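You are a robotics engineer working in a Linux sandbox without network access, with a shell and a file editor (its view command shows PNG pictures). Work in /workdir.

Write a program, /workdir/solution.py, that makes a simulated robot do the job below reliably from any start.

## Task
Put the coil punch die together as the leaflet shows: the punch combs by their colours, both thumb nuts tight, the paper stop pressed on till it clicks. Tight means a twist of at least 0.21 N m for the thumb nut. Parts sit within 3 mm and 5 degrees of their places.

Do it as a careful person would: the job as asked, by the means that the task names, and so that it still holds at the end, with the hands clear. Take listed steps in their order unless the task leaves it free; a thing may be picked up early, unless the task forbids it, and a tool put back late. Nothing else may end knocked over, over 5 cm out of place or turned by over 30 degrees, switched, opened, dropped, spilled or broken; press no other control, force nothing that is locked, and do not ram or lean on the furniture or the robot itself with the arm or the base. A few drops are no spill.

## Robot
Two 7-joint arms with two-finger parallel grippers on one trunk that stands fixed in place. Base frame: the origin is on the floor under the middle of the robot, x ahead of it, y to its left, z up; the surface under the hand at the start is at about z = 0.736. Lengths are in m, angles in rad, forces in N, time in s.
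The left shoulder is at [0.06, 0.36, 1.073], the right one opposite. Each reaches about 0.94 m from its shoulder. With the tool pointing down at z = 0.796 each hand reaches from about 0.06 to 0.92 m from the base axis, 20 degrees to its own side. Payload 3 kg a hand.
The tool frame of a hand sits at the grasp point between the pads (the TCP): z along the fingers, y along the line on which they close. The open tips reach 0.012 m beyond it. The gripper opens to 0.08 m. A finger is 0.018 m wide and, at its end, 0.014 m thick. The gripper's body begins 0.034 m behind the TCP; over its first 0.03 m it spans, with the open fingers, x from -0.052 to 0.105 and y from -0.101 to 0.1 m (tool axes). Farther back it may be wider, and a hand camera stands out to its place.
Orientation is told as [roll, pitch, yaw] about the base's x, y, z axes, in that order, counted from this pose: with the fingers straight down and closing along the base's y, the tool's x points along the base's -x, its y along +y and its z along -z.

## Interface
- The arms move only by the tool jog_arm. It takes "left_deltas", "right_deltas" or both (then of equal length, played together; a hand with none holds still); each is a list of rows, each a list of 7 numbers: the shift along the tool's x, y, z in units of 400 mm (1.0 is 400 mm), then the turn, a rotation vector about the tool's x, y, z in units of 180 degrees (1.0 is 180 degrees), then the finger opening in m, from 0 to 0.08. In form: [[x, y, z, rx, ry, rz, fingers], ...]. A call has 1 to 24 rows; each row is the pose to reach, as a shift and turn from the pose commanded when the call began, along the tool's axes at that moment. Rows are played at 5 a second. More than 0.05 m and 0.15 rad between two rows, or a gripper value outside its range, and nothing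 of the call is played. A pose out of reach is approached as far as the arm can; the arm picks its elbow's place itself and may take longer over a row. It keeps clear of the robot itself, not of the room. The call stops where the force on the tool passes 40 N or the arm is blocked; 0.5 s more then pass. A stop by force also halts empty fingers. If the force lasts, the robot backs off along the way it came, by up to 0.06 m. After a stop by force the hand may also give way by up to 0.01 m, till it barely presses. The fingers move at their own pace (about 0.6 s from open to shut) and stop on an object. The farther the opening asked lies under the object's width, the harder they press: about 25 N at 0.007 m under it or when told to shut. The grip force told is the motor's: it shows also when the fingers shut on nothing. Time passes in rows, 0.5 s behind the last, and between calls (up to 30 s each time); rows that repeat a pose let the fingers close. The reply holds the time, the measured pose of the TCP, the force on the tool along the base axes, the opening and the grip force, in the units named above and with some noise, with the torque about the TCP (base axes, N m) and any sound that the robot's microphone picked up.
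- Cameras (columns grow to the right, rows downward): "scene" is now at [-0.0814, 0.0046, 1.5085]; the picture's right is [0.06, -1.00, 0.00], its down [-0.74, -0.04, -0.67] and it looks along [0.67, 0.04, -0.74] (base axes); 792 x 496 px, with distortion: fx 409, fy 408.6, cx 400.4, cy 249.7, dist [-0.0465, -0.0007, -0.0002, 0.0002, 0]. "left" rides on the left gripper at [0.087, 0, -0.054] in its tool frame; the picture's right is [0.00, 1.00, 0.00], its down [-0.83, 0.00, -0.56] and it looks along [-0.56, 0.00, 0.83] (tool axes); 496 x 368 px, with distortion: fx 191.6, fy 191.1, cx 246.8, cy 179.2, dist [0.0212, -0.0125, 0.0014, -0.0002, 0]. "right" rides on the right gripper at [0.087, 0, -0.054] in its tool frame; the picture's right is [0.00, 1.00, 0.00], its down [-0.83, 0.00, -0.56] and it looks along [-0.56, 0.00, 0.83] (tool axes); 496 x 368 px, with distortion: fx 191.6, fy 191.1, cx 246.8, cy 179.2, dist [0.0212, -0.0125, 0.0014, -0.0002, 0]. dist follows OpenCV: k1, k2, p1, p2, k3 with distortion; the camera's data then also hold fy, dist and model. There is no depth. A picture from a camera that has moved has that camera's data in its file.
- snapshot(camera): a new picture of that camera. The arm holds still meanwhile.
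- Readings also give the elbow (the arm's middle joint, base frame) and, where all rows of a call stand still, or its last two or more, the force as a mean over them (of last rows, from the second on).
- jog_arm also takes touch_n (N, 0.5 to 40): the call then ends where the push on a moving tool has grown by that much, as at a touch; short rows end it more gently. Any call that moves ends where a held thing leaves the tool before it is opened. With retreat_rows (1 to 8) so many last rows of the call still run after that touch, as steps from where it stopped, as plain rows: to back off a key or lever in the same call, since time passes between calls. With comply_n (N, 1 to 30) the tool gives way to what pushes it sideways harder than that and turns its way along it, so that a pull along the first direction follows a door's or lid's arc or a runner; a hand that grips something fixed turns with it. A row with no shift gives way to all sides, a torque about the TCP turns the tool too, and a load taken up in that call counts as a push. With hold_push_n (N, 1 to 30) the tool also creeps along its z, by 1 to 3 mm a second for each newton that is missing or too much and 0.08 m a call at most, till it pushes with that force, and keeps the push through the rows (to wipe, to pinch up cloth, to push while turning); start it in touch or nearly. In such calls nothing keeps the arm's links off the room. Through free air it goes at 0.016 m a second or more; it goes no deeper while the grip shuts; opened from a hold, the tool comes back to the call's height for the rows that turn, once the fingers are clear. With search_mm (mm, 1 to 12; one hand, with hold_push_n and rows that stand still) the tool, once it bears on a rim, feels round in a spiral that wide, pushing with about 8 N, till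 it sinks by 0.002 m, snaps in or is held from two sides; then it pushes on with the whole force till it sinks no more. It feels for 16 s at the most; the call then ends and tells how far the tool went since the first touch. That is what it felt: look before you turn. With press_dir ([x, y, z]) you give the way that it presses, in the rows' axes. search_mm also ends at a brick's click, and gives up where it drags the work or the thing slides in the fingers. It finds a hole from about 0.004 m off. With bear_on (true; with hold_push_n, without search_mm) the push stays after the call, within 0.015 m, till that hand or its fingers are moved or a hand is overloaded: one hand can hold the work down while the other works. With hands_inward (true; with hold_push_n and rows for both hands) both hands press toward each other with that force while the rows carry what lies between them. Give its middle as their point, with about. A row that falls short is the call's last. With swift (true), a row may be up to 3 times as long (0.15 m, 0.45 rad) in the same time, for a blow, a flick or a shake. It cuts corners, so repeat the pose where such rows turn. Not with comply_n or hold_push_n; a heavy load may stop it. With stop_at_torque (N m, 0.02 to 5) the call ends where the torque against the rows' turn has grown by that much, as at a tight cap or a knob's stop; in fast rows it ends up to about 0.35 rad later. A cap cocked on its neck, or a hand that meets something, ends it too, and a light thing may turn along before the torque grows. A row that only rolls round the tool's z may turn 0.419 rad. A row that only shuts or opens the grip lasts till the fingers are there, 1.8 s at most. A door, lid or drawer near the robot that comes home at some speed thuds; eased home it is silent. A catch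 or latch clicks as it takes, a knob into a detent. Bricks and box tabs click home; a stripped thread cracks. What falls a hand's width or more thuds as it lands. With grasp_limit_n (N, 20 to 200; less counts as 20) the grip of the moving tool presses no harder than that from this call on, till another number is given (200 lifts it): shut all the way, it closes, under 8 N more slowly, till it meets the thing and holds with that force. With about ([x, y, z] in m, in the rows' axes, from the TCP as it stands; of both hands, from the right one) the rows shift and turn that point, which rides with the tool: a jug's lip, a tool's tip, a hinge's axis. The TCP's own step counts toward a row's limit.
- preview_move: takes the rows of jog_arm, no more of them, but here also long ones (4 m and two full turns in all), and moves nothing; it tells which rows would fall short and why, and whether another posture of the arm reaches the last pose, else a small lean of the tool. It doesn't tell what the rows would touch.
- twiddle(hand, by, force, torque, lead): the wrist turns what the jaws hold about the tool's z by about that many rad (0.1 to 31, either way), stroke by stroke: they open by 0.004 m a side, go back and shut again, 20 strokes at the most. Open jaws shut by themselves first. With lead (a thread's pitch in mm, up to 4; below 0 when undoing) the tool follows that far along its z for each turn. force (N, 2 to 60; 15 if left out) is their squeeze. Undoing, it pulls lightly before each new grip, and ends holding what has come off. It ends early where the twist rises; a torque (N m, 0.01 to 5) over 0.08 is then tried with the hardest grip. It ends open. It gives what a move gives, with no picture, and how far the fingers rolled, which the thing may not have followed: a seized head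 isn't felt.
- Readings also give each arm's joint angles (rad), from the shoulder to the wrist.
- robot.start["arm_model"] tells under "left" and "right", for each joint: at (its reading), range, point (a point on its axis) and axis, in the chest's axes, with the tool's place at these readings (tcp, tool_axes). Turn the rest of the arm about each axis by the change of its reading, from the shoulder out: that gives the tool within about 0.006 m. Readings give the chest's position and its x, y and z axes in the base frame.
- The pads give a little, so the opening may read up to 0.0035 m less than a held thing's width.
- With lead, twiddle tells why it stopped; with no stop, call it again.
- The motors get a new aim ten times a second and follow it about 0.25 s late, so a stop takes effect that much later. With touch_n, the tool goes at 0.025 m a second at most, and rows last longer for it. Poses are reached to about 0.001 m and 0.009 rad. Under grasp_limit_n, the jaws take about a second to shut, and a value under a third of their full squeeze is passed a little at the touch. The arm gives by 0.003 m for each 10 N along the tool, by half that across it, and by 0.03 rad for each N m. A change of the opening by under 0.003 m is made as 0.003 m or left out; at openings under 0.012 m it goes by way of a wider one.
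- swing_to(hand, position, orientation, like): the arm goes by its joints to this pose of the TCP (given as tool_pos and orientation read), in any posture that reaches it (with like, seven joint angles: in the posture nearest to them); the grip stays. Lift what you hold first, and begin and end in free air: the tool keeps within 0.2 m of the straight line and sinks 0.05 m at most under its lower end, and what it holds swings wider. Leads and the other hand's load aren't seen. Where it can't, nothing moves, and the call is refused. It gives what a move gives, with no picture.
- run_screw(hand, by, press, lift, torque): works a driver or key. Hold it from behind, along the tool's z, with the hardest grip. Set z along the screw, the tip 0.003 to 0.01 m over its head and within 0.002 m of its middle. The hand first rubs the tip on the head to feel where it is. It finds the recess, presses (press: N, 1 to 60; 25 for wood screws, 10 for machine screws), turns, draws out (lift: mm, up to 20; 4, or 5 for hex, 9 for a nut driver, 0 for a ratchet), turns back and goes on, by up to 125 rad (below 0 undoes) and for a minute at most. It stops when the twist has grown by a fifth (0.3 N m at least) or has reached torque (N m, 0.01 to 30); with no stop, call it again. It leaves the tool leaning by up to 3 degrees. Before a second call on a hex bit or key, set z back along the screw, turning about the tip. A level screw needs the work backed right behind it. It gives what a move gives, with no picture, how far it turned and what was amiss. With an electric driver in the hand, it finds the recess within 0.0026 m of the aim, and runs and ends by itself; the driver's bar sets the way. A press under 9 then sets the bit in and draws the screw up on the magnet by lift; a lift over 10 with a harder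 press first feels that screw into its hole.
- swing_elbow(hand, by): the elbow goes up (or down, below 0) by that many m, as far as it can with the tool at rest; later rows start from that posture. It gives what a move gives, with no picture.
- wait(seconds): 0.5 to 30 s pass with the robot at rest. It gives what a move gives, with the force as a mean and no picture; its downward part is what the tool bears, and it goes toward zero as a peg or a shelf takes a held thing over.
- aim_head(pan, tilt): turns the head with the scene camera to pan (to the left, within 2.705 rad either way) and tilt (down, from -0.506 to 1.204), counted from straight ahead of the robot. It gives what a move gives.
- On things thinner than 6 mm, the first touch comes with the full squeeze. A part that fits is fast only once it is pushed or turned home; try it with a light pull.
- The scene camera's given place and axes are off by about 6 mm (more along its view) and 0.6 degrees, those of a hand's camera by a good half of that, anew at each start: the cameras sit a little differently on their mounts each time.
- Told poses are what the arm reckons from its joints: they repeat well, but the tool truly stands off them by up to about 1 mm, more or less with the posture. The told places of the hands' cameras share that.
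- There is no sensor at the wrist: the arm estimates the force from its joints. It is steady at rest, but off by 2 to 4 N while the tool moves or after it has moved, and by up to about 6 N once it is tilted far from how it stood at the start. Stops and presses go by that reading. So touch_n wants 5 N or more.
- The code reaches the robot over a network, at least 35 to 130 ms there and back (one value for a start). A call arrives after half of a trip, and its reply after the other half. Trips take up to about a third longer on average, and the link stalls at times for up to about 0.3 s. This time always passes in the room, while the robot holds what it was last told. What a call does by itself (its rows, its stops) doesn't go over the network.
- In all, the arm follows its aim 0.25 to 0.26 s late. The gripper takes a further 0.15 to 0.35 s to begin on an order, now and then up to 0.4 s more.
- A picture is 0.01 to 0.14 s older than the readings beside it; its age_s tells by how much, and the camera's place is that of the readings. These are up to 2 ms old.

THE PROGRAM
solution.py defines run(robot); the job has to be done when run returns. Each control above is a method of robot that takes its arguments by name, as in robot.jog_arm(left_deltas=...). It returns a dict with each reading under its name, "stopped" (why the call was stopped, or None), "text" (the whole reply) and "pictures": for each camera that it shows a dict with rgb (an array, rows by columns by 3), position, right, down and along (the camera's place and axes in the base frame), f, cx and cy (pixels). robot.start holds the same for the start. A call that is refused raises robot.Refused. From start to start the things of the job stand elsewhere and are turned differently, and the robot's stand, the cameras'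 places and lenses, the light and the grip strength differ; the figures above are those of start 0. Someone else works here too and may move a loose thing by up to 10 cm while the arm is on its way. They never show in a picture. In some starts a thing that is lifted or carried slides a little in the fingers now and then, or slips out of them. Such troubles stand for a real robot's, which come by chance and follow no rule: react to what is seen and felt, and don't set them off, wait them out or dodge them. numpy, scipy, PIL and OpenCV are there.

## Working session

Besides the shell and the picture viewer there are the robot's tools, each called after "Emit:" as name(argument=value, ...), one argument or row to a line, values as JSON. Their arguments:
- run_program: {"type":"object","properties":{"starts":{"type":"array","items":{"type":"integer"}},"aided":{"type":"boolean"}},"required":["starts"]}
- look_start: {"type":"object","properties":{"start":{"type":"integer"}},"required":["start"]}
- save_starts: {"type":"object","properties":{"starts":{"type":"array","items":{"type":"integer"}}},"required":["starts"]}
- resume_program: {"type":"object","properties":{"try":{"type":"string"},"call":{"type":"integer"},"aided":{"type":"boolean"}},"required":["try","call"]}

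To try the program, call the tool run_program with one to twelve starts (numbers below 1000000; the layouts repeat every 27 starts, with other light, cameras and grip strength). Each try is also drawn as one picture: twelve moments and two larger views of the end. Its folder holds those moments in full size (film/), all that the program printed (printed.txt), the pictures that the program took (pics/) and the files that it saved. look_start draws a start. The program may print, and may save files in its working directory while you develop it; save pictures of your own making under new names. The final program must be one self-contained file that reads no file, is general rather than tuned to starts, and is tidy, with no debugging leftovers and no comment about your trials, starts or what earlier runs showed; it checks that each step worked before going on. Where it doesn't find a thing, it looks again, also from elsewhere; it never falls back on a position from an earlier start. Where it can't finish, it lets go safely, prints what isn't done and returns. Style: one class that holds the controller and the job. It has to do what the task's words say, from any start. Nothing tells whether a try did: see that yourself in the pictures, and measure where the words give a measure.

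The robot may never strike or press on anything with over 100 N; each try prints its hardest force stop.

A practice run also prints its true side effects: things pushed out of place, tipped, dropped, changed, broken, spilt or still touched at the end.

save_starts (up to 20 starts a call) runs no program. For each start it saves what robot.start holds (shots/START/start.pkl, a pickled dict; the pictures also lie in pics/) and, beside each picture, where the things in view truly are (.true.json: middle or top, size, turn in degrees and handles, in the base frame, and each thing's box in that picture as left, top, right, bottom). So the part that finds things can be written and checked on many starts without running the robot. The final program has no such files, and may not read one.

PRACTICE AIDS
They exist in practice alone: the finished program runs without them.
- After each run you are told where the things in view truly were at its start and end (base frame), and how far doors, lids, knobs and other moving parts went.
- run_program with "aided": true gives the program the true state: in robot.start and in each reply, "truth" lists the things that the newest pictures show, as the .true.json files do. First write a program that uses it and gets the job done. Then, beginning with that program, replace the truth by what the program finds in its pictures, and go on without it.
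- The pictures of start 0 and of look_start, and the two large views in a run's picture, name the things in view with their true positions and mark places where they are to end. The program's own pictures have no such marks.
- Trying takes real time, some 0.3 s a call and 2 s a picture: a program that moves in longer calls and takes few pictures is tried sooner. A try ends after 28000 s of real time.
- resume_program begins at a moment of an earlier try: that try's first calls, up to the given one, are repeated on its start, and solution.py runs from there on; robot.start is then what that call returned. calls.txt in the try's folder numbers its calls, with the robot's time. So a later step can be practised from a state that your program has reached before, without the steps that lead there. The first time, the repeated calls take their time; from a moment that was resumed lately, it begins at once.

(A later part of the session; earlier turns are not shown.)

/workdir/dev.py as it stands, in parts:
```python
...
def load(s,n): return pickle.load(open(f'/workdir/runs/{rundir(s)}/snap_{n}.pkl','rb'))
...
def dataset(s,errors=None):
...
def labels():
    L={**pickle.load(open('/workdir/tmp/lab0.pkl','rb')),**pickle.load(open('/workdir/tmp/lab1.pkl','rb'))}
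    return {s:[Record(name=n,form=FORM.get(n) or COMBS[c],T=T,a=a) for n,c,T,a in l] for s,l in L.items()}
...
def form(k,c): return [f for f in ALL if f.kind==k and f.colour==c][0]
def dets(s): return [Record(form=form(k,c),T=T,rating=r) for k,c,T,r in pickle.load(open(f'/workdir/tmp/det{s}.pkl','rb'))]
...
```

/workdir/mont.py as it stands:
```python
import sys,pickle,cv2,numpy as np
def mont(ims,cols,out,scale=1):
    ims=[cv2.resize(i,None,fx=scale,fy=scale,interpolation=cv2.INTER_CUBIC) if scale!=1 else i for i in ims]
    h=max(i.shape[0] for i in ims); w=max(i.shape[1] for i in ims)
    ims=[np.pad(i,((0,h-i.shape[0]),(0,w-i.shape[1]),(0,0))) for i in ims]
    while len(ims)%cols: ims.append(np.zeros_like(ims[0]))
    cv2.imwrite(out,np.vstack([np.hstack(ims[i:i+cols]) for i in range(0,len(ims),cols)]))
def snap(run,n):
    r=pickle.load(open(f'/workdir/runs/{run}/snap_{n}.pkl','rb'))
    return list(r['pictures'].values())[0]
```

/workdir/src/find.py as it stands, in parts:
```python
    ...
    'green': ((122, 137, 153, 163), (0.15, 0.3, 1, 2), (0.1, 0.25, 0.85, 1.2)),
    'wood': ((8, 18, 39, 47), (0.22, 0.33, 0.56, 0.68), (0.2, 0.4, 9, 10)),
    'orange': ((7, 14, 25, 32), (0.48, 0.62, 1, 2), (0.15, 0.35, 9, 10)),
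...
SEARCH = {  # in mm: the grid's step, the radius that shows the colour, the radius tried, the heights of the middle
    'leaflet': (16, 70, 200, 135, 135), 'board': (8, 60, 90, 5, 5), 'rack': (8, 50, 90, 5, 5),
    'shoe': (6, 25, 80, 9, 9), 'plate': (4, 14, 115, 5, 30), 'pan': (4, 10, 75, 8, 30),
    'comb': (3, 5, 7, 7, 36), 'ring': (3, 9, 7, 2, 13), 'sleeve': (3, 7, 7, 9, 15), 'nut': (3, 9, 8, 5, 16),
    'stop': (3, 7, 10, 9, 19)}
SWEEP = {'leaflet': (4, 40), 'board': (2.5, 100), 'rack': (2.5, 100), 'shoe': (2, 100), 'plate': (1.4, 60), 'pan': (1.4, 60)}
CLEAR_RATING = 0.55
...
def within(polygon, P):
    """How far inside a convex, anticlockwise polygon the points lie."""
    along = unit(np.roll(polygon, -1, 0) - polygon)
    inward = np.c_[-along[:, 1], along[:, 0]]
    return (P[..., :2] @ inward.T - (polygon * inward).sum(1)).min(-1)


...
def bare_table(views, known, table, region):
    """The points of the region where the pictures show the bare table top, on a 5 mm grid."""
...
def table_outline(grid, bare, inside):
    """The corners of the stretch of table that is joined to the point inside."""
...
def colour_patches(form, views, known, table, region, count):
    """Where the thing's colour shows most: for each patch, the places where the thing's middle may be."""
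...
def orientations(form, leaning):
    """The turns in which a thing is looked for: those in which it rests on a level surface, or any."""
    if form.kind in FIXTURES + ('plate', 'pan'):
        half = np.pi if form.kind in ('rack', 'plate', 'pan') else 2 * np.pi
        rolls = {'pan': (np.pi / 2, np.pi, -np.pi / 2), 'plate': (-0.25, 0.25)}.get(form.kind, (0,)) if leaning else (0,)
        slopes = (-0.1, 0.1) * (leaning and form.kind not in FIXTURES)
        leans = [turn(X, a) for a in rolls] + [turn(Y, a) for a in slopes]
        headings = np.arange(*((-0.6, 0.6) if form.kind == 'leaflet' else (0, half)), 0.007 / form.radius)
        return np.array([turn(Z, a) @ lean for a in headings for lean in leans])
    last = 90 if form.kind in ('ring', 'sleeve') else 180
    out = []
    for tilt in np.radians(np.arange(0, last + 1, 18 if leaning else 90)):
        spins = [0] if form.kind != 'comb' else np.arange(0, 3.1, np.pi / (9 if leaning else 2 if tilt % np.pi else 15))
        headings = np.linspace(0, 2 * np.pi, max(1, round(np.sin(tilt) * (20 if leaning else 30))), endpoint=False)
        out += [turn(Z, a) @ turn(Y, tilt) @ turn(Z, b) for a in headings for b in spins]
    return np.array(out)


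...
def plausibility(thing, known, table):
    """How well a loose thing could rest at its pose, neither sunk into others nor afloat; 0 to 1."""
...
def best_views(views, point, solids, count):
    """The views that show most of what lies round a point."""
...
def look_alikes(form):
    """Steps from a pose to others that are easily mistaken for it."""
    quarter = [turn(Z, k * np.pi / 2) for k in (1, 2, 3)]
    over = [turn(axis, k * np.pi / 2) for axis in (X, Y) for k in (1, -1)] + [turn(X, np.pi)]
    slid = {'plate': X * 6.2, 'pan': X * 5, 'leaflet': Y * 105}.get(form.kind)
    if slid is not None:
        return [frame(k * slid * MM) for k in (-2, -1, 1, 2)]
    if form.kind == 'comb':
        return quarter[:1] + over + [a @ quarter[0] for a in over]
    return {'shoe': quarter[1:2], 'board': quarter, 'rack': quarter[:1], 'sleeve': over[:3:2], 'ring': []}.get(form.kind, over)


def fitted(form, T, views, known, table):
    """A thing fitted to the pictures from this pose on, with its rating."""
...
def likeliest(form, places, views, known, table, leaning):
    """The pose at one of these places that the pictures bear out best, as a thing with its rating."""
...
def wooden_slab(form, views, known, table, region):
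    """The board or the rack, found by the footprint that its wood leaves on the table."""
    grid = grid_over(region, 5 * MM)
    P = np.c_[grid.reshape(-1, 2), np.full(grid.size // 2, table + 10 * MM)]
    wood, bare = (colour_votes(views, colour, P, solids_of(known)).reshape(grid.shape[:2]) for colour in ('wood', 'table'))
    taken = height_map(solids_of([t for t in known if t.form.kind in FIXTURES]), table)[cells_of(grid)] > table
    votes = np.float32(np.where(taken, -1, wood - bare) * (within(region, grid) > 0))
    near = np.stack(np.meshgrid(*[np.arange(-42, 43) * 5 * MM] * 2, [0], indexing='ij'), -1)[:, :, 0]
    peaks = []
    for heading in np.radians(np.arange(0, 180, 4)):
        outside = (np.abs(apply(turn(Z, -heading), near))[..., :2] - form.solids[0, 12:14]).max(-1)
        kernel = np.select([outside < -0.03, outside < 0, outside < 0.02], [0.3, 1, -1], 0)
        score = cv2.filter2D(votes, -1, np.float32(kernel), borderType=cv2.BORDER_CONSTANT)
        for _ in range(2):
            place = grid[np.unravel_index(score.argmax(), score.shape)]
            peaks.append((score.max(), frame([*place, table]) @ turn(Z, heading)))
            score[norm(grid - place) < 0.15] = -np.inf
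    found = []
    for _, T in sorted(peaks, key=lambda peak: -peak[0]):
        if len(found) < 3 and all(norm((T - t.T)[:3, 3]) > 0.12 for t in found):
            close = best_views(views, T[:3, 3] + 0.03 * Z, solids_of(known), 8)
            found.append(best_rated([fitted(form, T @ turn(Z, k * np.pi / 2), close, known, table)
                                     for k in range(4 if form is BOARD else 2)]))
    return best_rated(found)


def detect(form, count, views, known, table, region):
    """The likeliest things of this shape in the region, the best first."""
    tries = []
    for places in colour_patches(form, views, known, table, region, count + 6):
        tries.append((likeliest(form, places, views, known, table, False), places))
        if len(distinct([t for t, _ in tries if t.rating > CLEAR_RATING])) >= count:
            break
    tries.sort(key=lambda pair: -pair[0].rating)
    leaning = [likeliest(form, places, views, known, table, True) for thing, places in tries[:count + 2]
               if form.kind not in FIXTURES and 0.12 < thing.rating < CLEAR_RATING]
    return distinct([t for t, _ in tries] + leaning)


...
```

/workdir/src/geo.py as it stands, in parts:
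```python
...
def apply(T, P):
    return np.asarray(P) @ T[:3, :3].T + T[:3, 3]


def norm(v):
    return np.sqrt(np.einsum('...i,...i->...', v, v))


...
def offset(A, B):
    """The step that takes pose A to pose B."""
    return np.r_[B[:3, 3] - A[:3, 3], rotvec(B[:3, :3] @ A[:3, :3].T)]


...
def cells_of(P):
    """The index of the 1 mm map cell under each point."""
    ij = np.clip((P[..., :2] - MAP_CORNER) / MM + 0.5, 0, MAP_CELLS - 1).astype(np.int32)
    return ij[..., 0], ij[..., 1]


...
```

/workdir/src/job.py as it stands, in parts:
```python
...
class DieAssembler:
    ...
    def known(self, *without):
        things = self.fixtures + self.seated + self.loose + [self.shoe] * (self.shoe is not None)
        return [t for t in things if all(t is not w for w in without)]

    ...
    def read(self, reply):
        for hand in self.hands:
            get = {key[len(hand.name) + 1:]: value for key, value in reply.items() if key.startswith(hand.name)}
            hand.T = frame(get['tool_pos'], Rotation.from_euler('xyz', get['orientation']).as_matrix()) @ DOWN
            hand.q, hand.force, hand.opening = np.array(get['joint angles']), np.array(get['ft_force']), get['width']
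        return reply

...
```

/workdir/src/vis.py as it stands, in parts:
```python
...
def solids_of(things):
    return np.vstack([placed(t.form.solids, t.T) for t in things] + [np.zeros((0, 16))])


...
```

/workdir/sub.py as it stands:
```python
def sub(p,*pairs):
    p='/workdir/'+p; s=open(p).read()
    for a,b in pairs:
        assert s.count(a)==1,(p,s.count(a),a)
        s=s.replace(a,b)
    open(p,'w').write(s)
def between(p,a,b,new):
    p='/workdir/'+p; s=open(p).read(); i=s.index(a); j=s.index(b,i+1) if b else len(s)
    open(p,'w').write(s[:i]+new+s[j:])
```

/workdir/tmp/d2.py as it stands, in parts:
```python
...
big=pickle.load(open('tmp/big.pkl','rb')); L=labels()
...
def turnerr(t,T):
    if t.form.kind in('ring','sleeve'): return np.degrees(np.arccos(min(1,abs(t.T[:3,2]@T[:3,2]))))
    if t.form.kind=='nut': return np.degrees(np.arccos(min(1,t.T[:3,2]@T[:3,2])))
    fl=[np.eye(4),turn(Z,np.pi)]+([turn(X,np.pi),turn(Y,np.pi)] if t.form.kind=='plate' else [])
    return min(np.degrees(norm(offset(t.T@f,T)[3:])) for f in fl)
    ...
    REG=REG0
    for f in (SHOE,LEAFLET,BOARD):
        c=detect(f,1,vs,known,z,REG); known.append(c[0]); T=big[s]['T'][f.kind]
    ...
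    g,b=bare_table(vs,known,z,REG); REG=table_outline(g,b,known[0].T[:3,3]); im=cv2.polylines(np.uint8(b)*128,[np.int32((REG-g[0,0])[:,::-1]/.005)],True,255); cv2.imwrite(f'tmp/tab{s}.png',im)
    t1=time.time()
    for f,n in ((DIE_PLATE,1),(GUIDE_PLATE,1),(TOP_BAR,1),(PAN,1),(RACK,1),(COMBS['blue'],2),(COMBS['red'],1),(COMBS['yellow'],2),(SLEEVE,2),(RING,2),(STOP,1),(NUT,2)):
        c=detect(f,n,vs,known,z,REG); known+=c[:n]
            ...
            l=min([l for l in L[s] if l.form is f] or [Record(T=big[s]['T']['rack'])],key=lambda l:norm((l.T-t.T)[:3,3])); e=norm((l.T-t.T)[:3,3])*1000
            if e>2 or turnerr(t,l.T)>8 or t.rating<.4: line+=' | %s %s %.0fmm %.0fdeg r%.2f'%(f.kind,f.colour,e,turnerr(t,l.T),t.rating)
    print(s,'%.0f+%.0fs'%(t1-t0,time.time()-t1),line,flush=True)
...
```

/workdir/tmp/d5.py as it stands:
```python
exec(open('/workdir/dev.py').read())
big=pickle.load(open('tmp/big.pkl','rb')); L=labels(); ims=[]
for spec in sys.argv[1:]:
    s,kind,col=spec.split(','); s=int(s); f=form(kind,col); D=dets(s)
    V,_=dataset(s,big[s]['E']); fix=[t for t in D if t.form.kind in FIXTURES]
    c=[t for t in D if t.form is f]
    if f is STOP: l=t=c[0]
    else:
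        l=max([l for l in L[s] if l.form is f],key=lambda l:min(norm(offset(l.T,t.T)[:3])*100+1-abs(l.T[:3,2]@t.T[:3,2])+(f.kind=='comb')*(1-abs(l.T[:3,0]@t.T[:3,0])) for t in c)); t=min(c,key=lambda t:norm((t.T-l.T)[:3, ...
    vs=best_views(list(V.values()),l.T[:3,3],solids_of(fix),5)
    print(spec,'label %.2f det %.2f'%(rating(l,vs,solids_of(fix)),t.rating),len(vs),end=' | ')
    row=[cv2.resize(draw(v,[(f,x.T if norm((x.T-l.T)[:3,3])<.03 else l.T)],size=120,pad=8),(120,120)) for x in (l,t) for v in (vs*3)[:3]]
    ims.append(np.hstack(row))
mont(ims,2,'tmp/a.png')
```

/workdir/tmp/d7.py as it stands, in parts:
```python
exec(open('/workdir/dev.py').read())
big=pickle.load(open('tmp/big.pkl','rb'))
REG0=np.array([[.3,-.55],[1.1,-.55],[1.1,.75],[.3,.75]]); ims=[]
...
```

View /workdir/tmp/a.png

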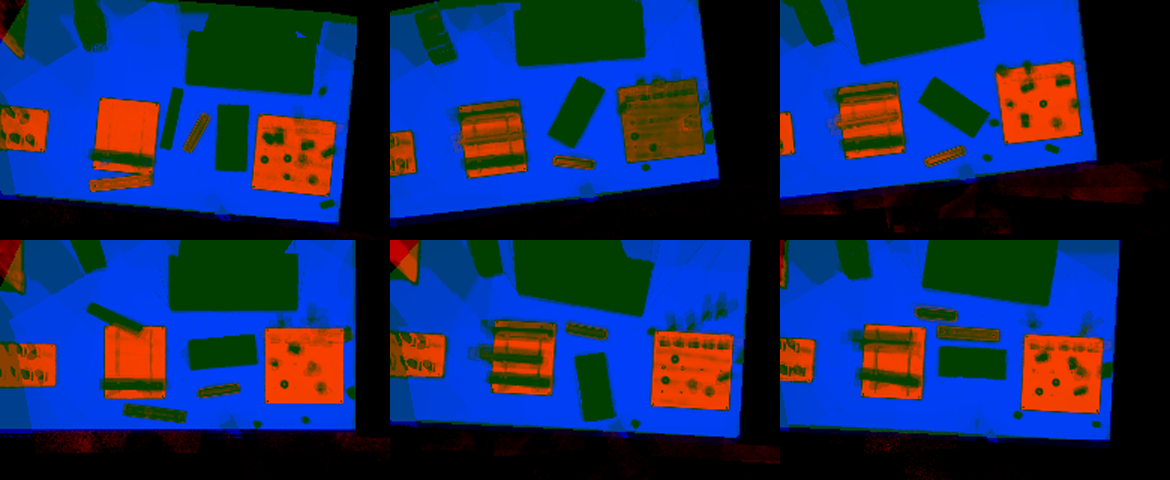

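```bash
cd /workdir; export OMP_NUM_THREADS=1; python - <<'E'
from sub import *
sub('src/find.py',("[cells_of(grid)] > table\n","[cells_of(grid)] > table + MM\n"),
("'wood': ((8, 18, 39, 47), (0.22, 0.33, 0.56, 0.68)","'wood': ((8, 18, 44, 54), (0.22, 0.33, 0.62, 0.75)"),
("'leaflet': (16, 70, 200, 135, 135), 'board': (8, 60, 90, 5, 5), 'rack': (8, 50, 90, 5, 5),\n    'shoe': (6, 25, 80, 9, 9), 'plate'","'leaflet': (16, 70, 200, 135, 135), 'shoe': (6, 25, 80, 9, 9), 'plate'"),
("'board': (2.5, 100), 'rack': (2.5, 100), ",""),
("('rack', 'plate', 'pan')","('plate', 'pan')"),
(" 'board': quarter, 'rack': quarter[:1],",""),
("0.12 < thing.rating < CLEAR_RATING]","0.08 < thing.rating < CLEAR_RATING]"))
sub('tmp/d2.py',("for f in (SHOE,LEAFLET,BOARD):","for f in (SHOE,LEAFLET):"),
("    t1=time.time()\n","    known.append(wooden_slab(BOARD,vs,known,z,REG)); known.append(wooden_slab(RACK,vs,known,z,REG))\n    for t in known[2:]:\n        if norm((t.T-big[s]['T'][t.form.kind])[:2,3])>.003 or turnerr(t,big[s]['T'][t.form.kind])>2: line+=' | BAD '+t.form.kind\n    t1=time.time()\n"),("(RACK,1),",""),
("t.rating<.4:","t.rating<.45:"))
E
(python tmp/d2.py 0 > tmp/o0.txt 2>&1 & python tmp/d2.py 1 > tmp/o1.txt 2>&1; wait); cat tmp/o0.txt tmp/o1.txt | sort -n
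```

```text
0 4+16s 
1 3+15s  | comb blue 2mm 10deg r0.56 | ring gold 192mm 65deg r0.26 | nut steel 665mm 23deg r0.27
2 3+12s  | pan orange 2mm 9deg r0.63 | comb blue 2mm 20deg r0.29 | comb yellow 1mm 8deg r0.58
3 3+14s 
4 3+12s 
5 3+15s 
6 3+12s  | comb red 1mm 69deg r0.55
7 3+13s 
8 3+12s  | comb yellow 1mm 8deg r0.36
9 6+17s  | comb yellow 136mm 117deg r0.12
10 5+16s  | shoe 0 0 r0.49
11 3+13s  | comb yellow 13mm 87deg r0.27
12 5+14s 
13 5+17s  | plate slate 25mm 1deg r0.36
14 4+18s 
15 3+15s 
16 3+14s 
17 6+11s 
18 3+11s  | nut steel 450mm 21deg r0.33
19 3+13s 
20 6+17s  | comb blue 1mm 8deg r0.40 | nut steel 0mm 1deg r0.39
21 4+17s 
22 4+16s  | stop 0.49
23 6+17s 
24 4+14s 
25 4+16s 
26 3+14s  | comb yellow 27mm 37deg r0.16
```

```bash
cd /workdir; export OMP_NUM_THREADS=1; python tmp/d5.py 1,ring,gold 1,nut,steel 2,comb,blue 8,comb,yellow 9,comb,yellow 11,comb,yellow 18,nut,steel 26,comb,yellow 20,comb,blue 13,plate,slate
```

```text
1,ring,gold label 0.75 det 0.66 5 | 1,nut,steel label 0.76 det 0.77 5 | 2,comb,blue label 0.61 det 0.29 5 | 8,comb,yellow label 0.44 det 0.36 5 | 9,comb,yellow label 0.48 det 0.57 5 | 11,comb,yellow label 0.57 det 0.27 5 | 18,nut,steel label 0.51 det 0.84 5 | 26,comb,yellow label 0.61 det 0.54 5 | 20,comb,blue label 0.51 det 0.40 5 | 13,plate,slate label 0.56 det 0.36 4 | 
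```

View /workdir/tmp/a.png

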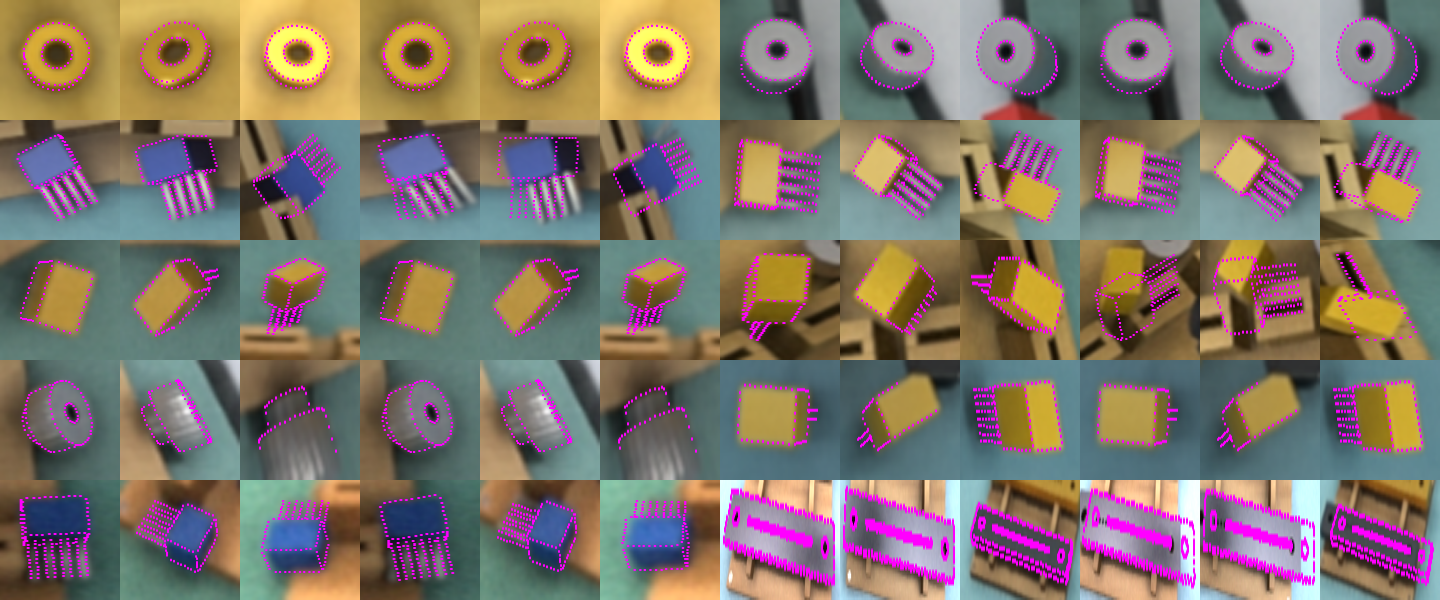

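```bash
cd /workdir; export OMP_NUM_THREADS=1; cat > tmp/d8.py <<'E'
exec(open('/workdir/dev.py').read())
big=pickle.load(open('tmp/big.pkl','rb')); L=labels()
REG0=np.array([[.3,-.55],[1.1,-.55],[1.1,.75],[.3,.75]])
for spec in sys.argv[1:]:
    s,kind,col=spec.split(','); s=int(s); f=form(kind,col); D=dets(s); z=big[s]['T']['shoe'][2,3]
    V,_=dataset(s,big[s]['E']); vs=list(V.values()); known=D[:[t.form is f for t in D].index(True)]
    REG=table_outline(*bare_table(vs,D[:2],z,REG0),D[0].T[:3,3])
    c=[t for t in D if t.form is f]; l=max([l for l in L[s] if l.form is f],key=lambda l:min(norm(offset(l.T,t.T)[:3])-t.rating*.02 for t in c))
    mid=apply(l.T,f.solids[0,9:12]); pat=list(colour_patches(f,vs,known,z,REG,14)); d=[norm(p-mid).min()*1000 for p in pat]; k=int(np.argmin(d))
    r=[likeliest(f,pat[k],vs,known,z,b) for b in(False,True)]
    print(spec,'h%.0f in%.0f'%((mid[2]-z)*1000,within(REG,mid)*1000),'rank',k,'of',len(pat),'d%.0f'%d[k],'n',len(pat[k]),['%.2f %.0fmm'%(t.rating,norm((t.T-l.T)[:3,3])*1000) for t in r],'label %.2f pl %.2f'%(fitted(f,l.T,best_views(vs,mid,solids_of(known),5),known,z).rating,plausibility(l,known,z)))
E
python tmp/d8.py 1,ring,gold 1,nut,steel 2,comb,blue 8,comb,yellow 9,comb,yellow 11,comb,yellow 18,nut,steel 26,comb,yellow 20,comb,blue 13,plate,slate
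```

```text
1,ring,gold h13 in179 rank 11 of 14 d39 n 63 ['0.25 39mm', '0.19 42mm'] label 0.76 pl 1.00
1,nut,steel h13 in-0 rank 8 of 14 d4 n 48 ['0.76 0mm', '0.76 0mm'] label 0.76 pl 1.00
2,comb,blue h17 in191 rank 0 of 14 d3 n 91 ['0.29 2mm', '0.27 9mm'] label 0.61 pl 1.00
8,comb,yellow h19 in106 rank 2 of 14 d1 n 93 ['0.36 1mm', '0.22 3mm'] label 0.45 pl 1.00
9,comb,yellow h33 in104 rank 1 of 14 d3 n 90 ['0.07 14mm', '0.28 2mm'] label 0.49 pl 1.00
11,comb,yellow h48 in156 rank 1 of 14 d2 n 63 ['0.23 13mm', '0.27 13mm'] label 0.58 pl 1.00
18,nut,steel h15 in28 rank 0 of 14 d2 n 90 ['0.27 10mm', '0.26 4mm'] label 0.51 pl 1.00
26,comb,yellow h33 in168 rank 1 of 14 d2 n 78 ['0.12 11mm', '0.40 1mm'] label 0.61 pl 1.00
20,comb,blue h18 in279 rank 1 of 14 d1 n 99 ['0.40 1mm', '0.40 1mm'] label 0.52 pl 1.00
13,plate,slate h27 in144 rank 0 of 14 d7 n 601 ['0.36 25mm', '0.25 18mm'] label 0.56 pl 1.00
```

```bash
cd /workdir && ls && wc -l src/*.py dev.py devrun.py sub.py
```

```text
__pycache__
base.py
dev.py
devrun.py
lg
mont.py
old
pics
runs
shots
solution.py
src
start0
sub.py
tmp
   46 src/ctl0.py
  299 src/find.py
  166 src/geo.py
  323 src/job.py
  118 src/kin.py
   62 src/parts.py
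  231 src/plan.py
  274 src/vis.py
   95 dev.py
   44 devrun.py
    9 sub.py
 1667 total
```

```bash
cd /workdir && cat src/geo.py src/parts.py
```

```text
import itertools
from types import SimpleNamespace as Record

import cv2
import numpy as np
from scipy.linalg import block_diag
from scipy.spatial.transform import Rotation

X, Y, Z = np.eye(3)
MM = 0.001


# ---------------------------------------------------------------- geometry

def frame(p=(0, 0, 0), R=None):
    """A 4x4 pose from a place and a rotation matrix."""
    T = np.eye(4)
    T[:3, 3] = p
    if R is not None:
        T[:3, :3] = R
    return T


def turn(axis, angle=1.0):
    """A 4x4 pose that turns about an axis through the origin."""
    return frame(R=Rotation.from_rotvec(np.asarray(axis, float) * angle).as_matrix())


def inv(T):
    return frame(-T[:3, :3].T @ T[:3, 3], T[:3, :3].T)


def apply(T, P):
    return np.asarray(P) @ T[:3, :3].T + T[:3, 3]


def norm(v):
    return np.sqrt(np.einsum('...i,...i->...', v, v))


def unit(v):
    return v / np.maximum(norm(v), 1e-12)[..., None]


def rotvec(R):
    return Rotation.from_matrix(R).as_rotvec()


def rotation(R):
    """The true rotation matrix nearest to a rounded one."""
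    return Rotation.from_matrix(R).as_matrix()


def nudged(T, step):
    """The pose shifted by step[:3] and turned about its own origin by step[3:], both in outer axes."""
    return frame(T[:3, 3] + step[:3], Rotation.from_rotvec(step[3:]).as_matrix() @ T[:3, :3])


def offset(A, B):
    """The step that takes pose A to pose B."""
    return np.r_[B[:3, 3] - A[:3, 3], rotvec(B[:3, :3] @ A[:3, :3].T)]


def spokes(count, shift=0.0):
    """Level unit vectors all round."""
    angles = (np.arange(count) + shift) * 2 * np.pi / count
    return np.c_[np.cos(angles), np.sin(angles), 0 * angles]


def box(centre, size, T=np.eye(4)):
    """A solid block, given in mm. A row holds the rotation, the middle, the half sizes and 'is round'."""
    T = frame(np.array(centre) * MM) @ T
    return np.r_[T[:3, :3].ravel(), T[:3, 3], np.array(size) * MM / 2, 0]


def rod(centre, diameter, length):
    """A solid cylinder along z, given in mm."""
    return np.r_[box(centre, (diameter, diameter, length))[:-1], 1]


def placed(solids, T):
    out = np.array(solids, float).reshape(-1, 16)
    out[:, :9] = (T[:3, :3] @ out[:, :9].reshape(-1, 3, 3)).reshape(-1, 9)
    out[:, 9:12] = apply(T, out[:, 9:12])
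    return out


def corners(solid):
    """The corners of a block, or points round the rims of a rod."""
    around = spokes(16) if solid[15] else np.array([[1, 1, 0], [1, -1, 0], [-1, 1, 0], [-1, -1, 0]])
    return (np.vstack([around + Z, around - Z]) * solid[12:15]) @ solid[:9].reshape(3, 3).T + solid[9:12]


def inside_axes(solids, P):
    """The points in the axes of each solid: 3 x solids x points."""
    axes = solids[:, :9].reshape(-1, 3, 3).transpose(2, 0, 1)
    return axes @ P.T - (axes * solids[:, 9:12]).sum(-1, keepdims=True)


def distance(solids, P):
    """Signed distance from each solid to each point: solids x points."""
    L = inside_axes(solids, P)
    q = np.abs(L) - solids[:, 12:15].T[..., None]
    rounds = solids[:, 15] > 0
    q[0, rounds] = np.hypot(L[0, rounds], L[1, rounds]) - solids[rounds, 12:13]
    q[1, rounds] = -1
    return np.sqrt((np.maximum(q, 0) ** 2).sum(0)) + np.minimum(q.max(0), 0)


def first_hits(solids, eye, P, slack=0.0):
    """The share of the way from the eye to each point at which it enters a solid; infinite where it doesn't."""
    if not len(P):
        return np.zeros(0)
    line = P.mean(0) - eye
    along = np.clip((solids[:, 9:12] - eye) @ line / (line @ line), 0, 1)
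    gap = norm(eye + along[:, None] * line - solids[:, 9:12])
    solids = solids[gap < norm(P - eye - line).max() + norm(solids[:, 12:15])]
    start = inside_axes(solids, eye[None])
    way = inside_axes(solids, P) - start + 1e-12
    half = np.maximum(solids[:, 12:15].T[..., None] - slack, 0.1 * MM)
    t1, t2 = (-half - start) / way, (half - start) / way
    enter, leave = np.minimum(t1, t2), np.maximum(t1, t2)
    rounds = solids[:, 15] > 0
    a, d = start[:2, rounds], way[:2, rounds]
    dd, ad = (d * d).sum(0), (a * d).sum(0)
    root = ad ** 2 - dd * ((a * a).sum(0) - half[0, rounds] ** 2)
    root = np.where(root > 0, np.sqrt(np.abs(root)), -1.0)
    enter[0, rounds], leave[0, rounds] = (-ad - root) / dd, (-ad + root) / dd
    enter, leave = np.maximum(enter.max(0), 0), leave.min(0)
    return np.where(enter < leave, enter, np.inf).min(0, initial=np.inf)


def hidden(solids, P, eye, slack=0.25 * MM):
    """Which of the points lie behind one of the solids, seen from the eye."""
    return first_hits(solids, eye, P, slack) < 1


# ---------------------------------------------------------------- the table top as a map of heights

MAP_CORNER = np.array([0.25, -0.7])
MAP_CELLS = np.array([900, 1550])


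def cells_of(P):
    """The index of the 1 mm map cell under each point."""
    ij = np.clip((P[..., :2] - MAP_CORNER) / MM + 0.5, 0, MAP_CELLS - 1).astype(np.int32)
    return ij[..., 0], ij[..., 1]


def height_map(solids, table):
    """The height of the topmost surface in each map cell."""
    heights = np.full(MAP_CELLS, table, np.float32)
    for s in solids:
        (i0, i1), (j0, j1) = ((k.min(), k.max() + 1) for k in cells_of(corners(s)))
        P = np.stack(np.meshgrid(np.arange(i0, i1) * MM + MAP_CORNER[0], np.arange(j0, j1) * MM + MAP_CORNER[1],
                                 indexing='ij'), -1)
        P = np.c_[P.reshape(-1, 2), np.full(P.size // 2, s[11])]
        tops = s[11] + 100 * (1 - first_hits(s[None], s[9:12] + 100 * Z, P)).reshape(i1 - i0, j1 - j0)
        heights[i0:i1, j0:j1] = np.maximum(heights[i0:i1, j0:j1], tops)
    return heights


def widened(heights, radius):
    """The map with all that stands on it grown sideways by a radius in mm."""
    outline = cv2.MORPH_ELLIPSE if radius < 6 else cv2.MORPH_RECT
    return cv2.dilate(heights, cv2.getStructuringElement(outline, (2 * radius + 1,) * 2))


# ---------------------------------------------------------------- the things of the job (sizes in mm, as they look)

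PILLARS = (-85, 85)
AXIS = 12


def bores(x, diameter, thickness):
    return [hole((x, 0, k * thickness / 2), diameter, k) for k in (-1, 1)]


def plate_shape(thickness, pierced, colour):
    marks = [m for x in PILLARS for m in bores(x, 10.8, thickness)]
    marks += [m for k in range(20 * pierced) for m in bores((k - 9.5) * 6.2, 4, thickness)]
    return shape([box((0, 0, 0), (203.6, 35.6, thickness))], marks, 4, kind='plate', colour=colour)


def comb_shape(length, colour):
    pins = [rod(((k - 1.5) * 6.2, 0, -9.5 - length / 2), 2.9, length + 1) for k in range(4)]
    return shape([box((0, 0, 0), (23.6, 15.6, 19.6))] + pins, kind='comb', colour=colour)


PAN = shape([box((0, 0, 0), (131, 26, 17.6))], [stroke((-62, y, 8.8), (62, y, 8.8), 4) for y in (-10.1, 10.1)], 4,
            kind='pan', colour='orange')
DIE_PLATE = plate_shape(10, True, 'slate')
GUIDE_PLATE = plate_shape(12, True, 'gold')
TOP_BAR = plate_shape(12, False, 'steel')
COMBS = {'blue': comb_shape(21, 'blue'), 'yellow': comb_shape(23, 'yellow'), 'red': comb_shape(25, 'red')}
RING = shape([rod((0, 0, 0), 24.6, 6)], bores(0, 11.4, 6), kind='ring', colour='gold')
SLEEVE = shape([rod((0, 0, 0), 22, 20.6)], bores(0, 11.4, 20.6), kind='sleeve', colour='black')
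NUT = shape([rod((0, 0, 3), 28, 11.8), rod((0, 0, -5.7), 17.5, 6.2)], bores(0, 8.5, 17.7), kind='nut', colour='steel')
STOP = shape([rod((0, 0, 0), 20.2, 39.2)], [hole((0, 0, -19.6), 6.4, -1)], kind='stop', colour='white')

SHOE = shape([box((0, 0, 9.2), (219.7, 99.5, 13.6)), rod((-72.7, -31, 23), 5.4, 14)]
             + [s for x in PILLARS for s in (box((x + np.sign(x), AXIS, 26), (35.6, 39.6, 20)),
                                             rod((x, AXIS, 67), 10, 62), rod((x, AXIS, 105), 7.8, 14))],
             [stroke((-50, AXIS + y, 17.5), (50, AXIS + y, 17.5), 4) for y in (-16.7, 16.7)], 4,
             [rod((x, AXIS, 112.5), 7, 1) for x in PILLARS], kind='shoe', colour='green')
PEGS = [rod((x, y, 10 + h / 2), d, h) for y in (32, 96) for x, d, h in ((-75, 9, 10), (5, 16, 12), (5, 9, 22))]
PEGS += [rod((5, y, 15), 6, 10) for y in (-32, -96)]
BOARD = shape([box((0, 0, 5), (249, 259, 10))] + [box((85, 48 * k, 24), (22, 34, 28)) for k in range(-2, 3)],
              spacing=4, unseen=PEGS, kind='board', colour='wood')
SLOTS = np.array([box((85, 48 * k, 26), (10, 30, 32)) for k in range(-2, 3)])
RACK = shape([box((0, 0, 5), (238.5, 198.5, 10))] + [box((0, y, 16), (220, 9.5, 12)) for y in (-55, 55)], spacing=4,
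             kind='rack', colour='wood')
LEAFLET = shape([box((0, 0, 5), (1, 420, 297), turn(Y, 0.5) @ frame((0, 0, 0.1485)))], spacing=8, kind='leaflet',
                colour='white')


def seat(name, form, x, z, entry, y=AXIS):
    """A part's place on the shoe; entry is how far above it the part first meets what guides it."""
    return Record(name=name, form=form, T=frame(np.array([x, y, z]) * MM), entry=entry)


STEPS = [[seat('chip pan', PAN, 0, 25, 20)], [seat('die plate', DIE_PLATE, 0, 41, 77)],
         [seat('spacer ring', RING, x, 49, 67) for x in PILLARS], [seat('guide plate', GUIDE_PLATE, 0, 58, 61)],
         [seat(f'{colour} comb', COMBS[colour], 24.8 * k, 74, 25 - 2 * abs(k))
          for k, colour in enumerate(('blue', 'yellow', 'red', 'yellow', 'blue'), -2)],
         [seat('sleeve', SLEEVE, x, 74.5, 49) for x in PILLARS], [seat('top bar', TOP_BAR, 0, 91, 28)],
         [seat('thumb nut', NUT, x, 106, 16) for x in PILLARS], [seat('paper stop', STOP, -72.7, 35.6, 14, -31)]]
DROPS = {'ring': 30 * MM, 'sleeve': 12 * MM, 'comb': 12 * MM, 'pan': 1 * MM}
```

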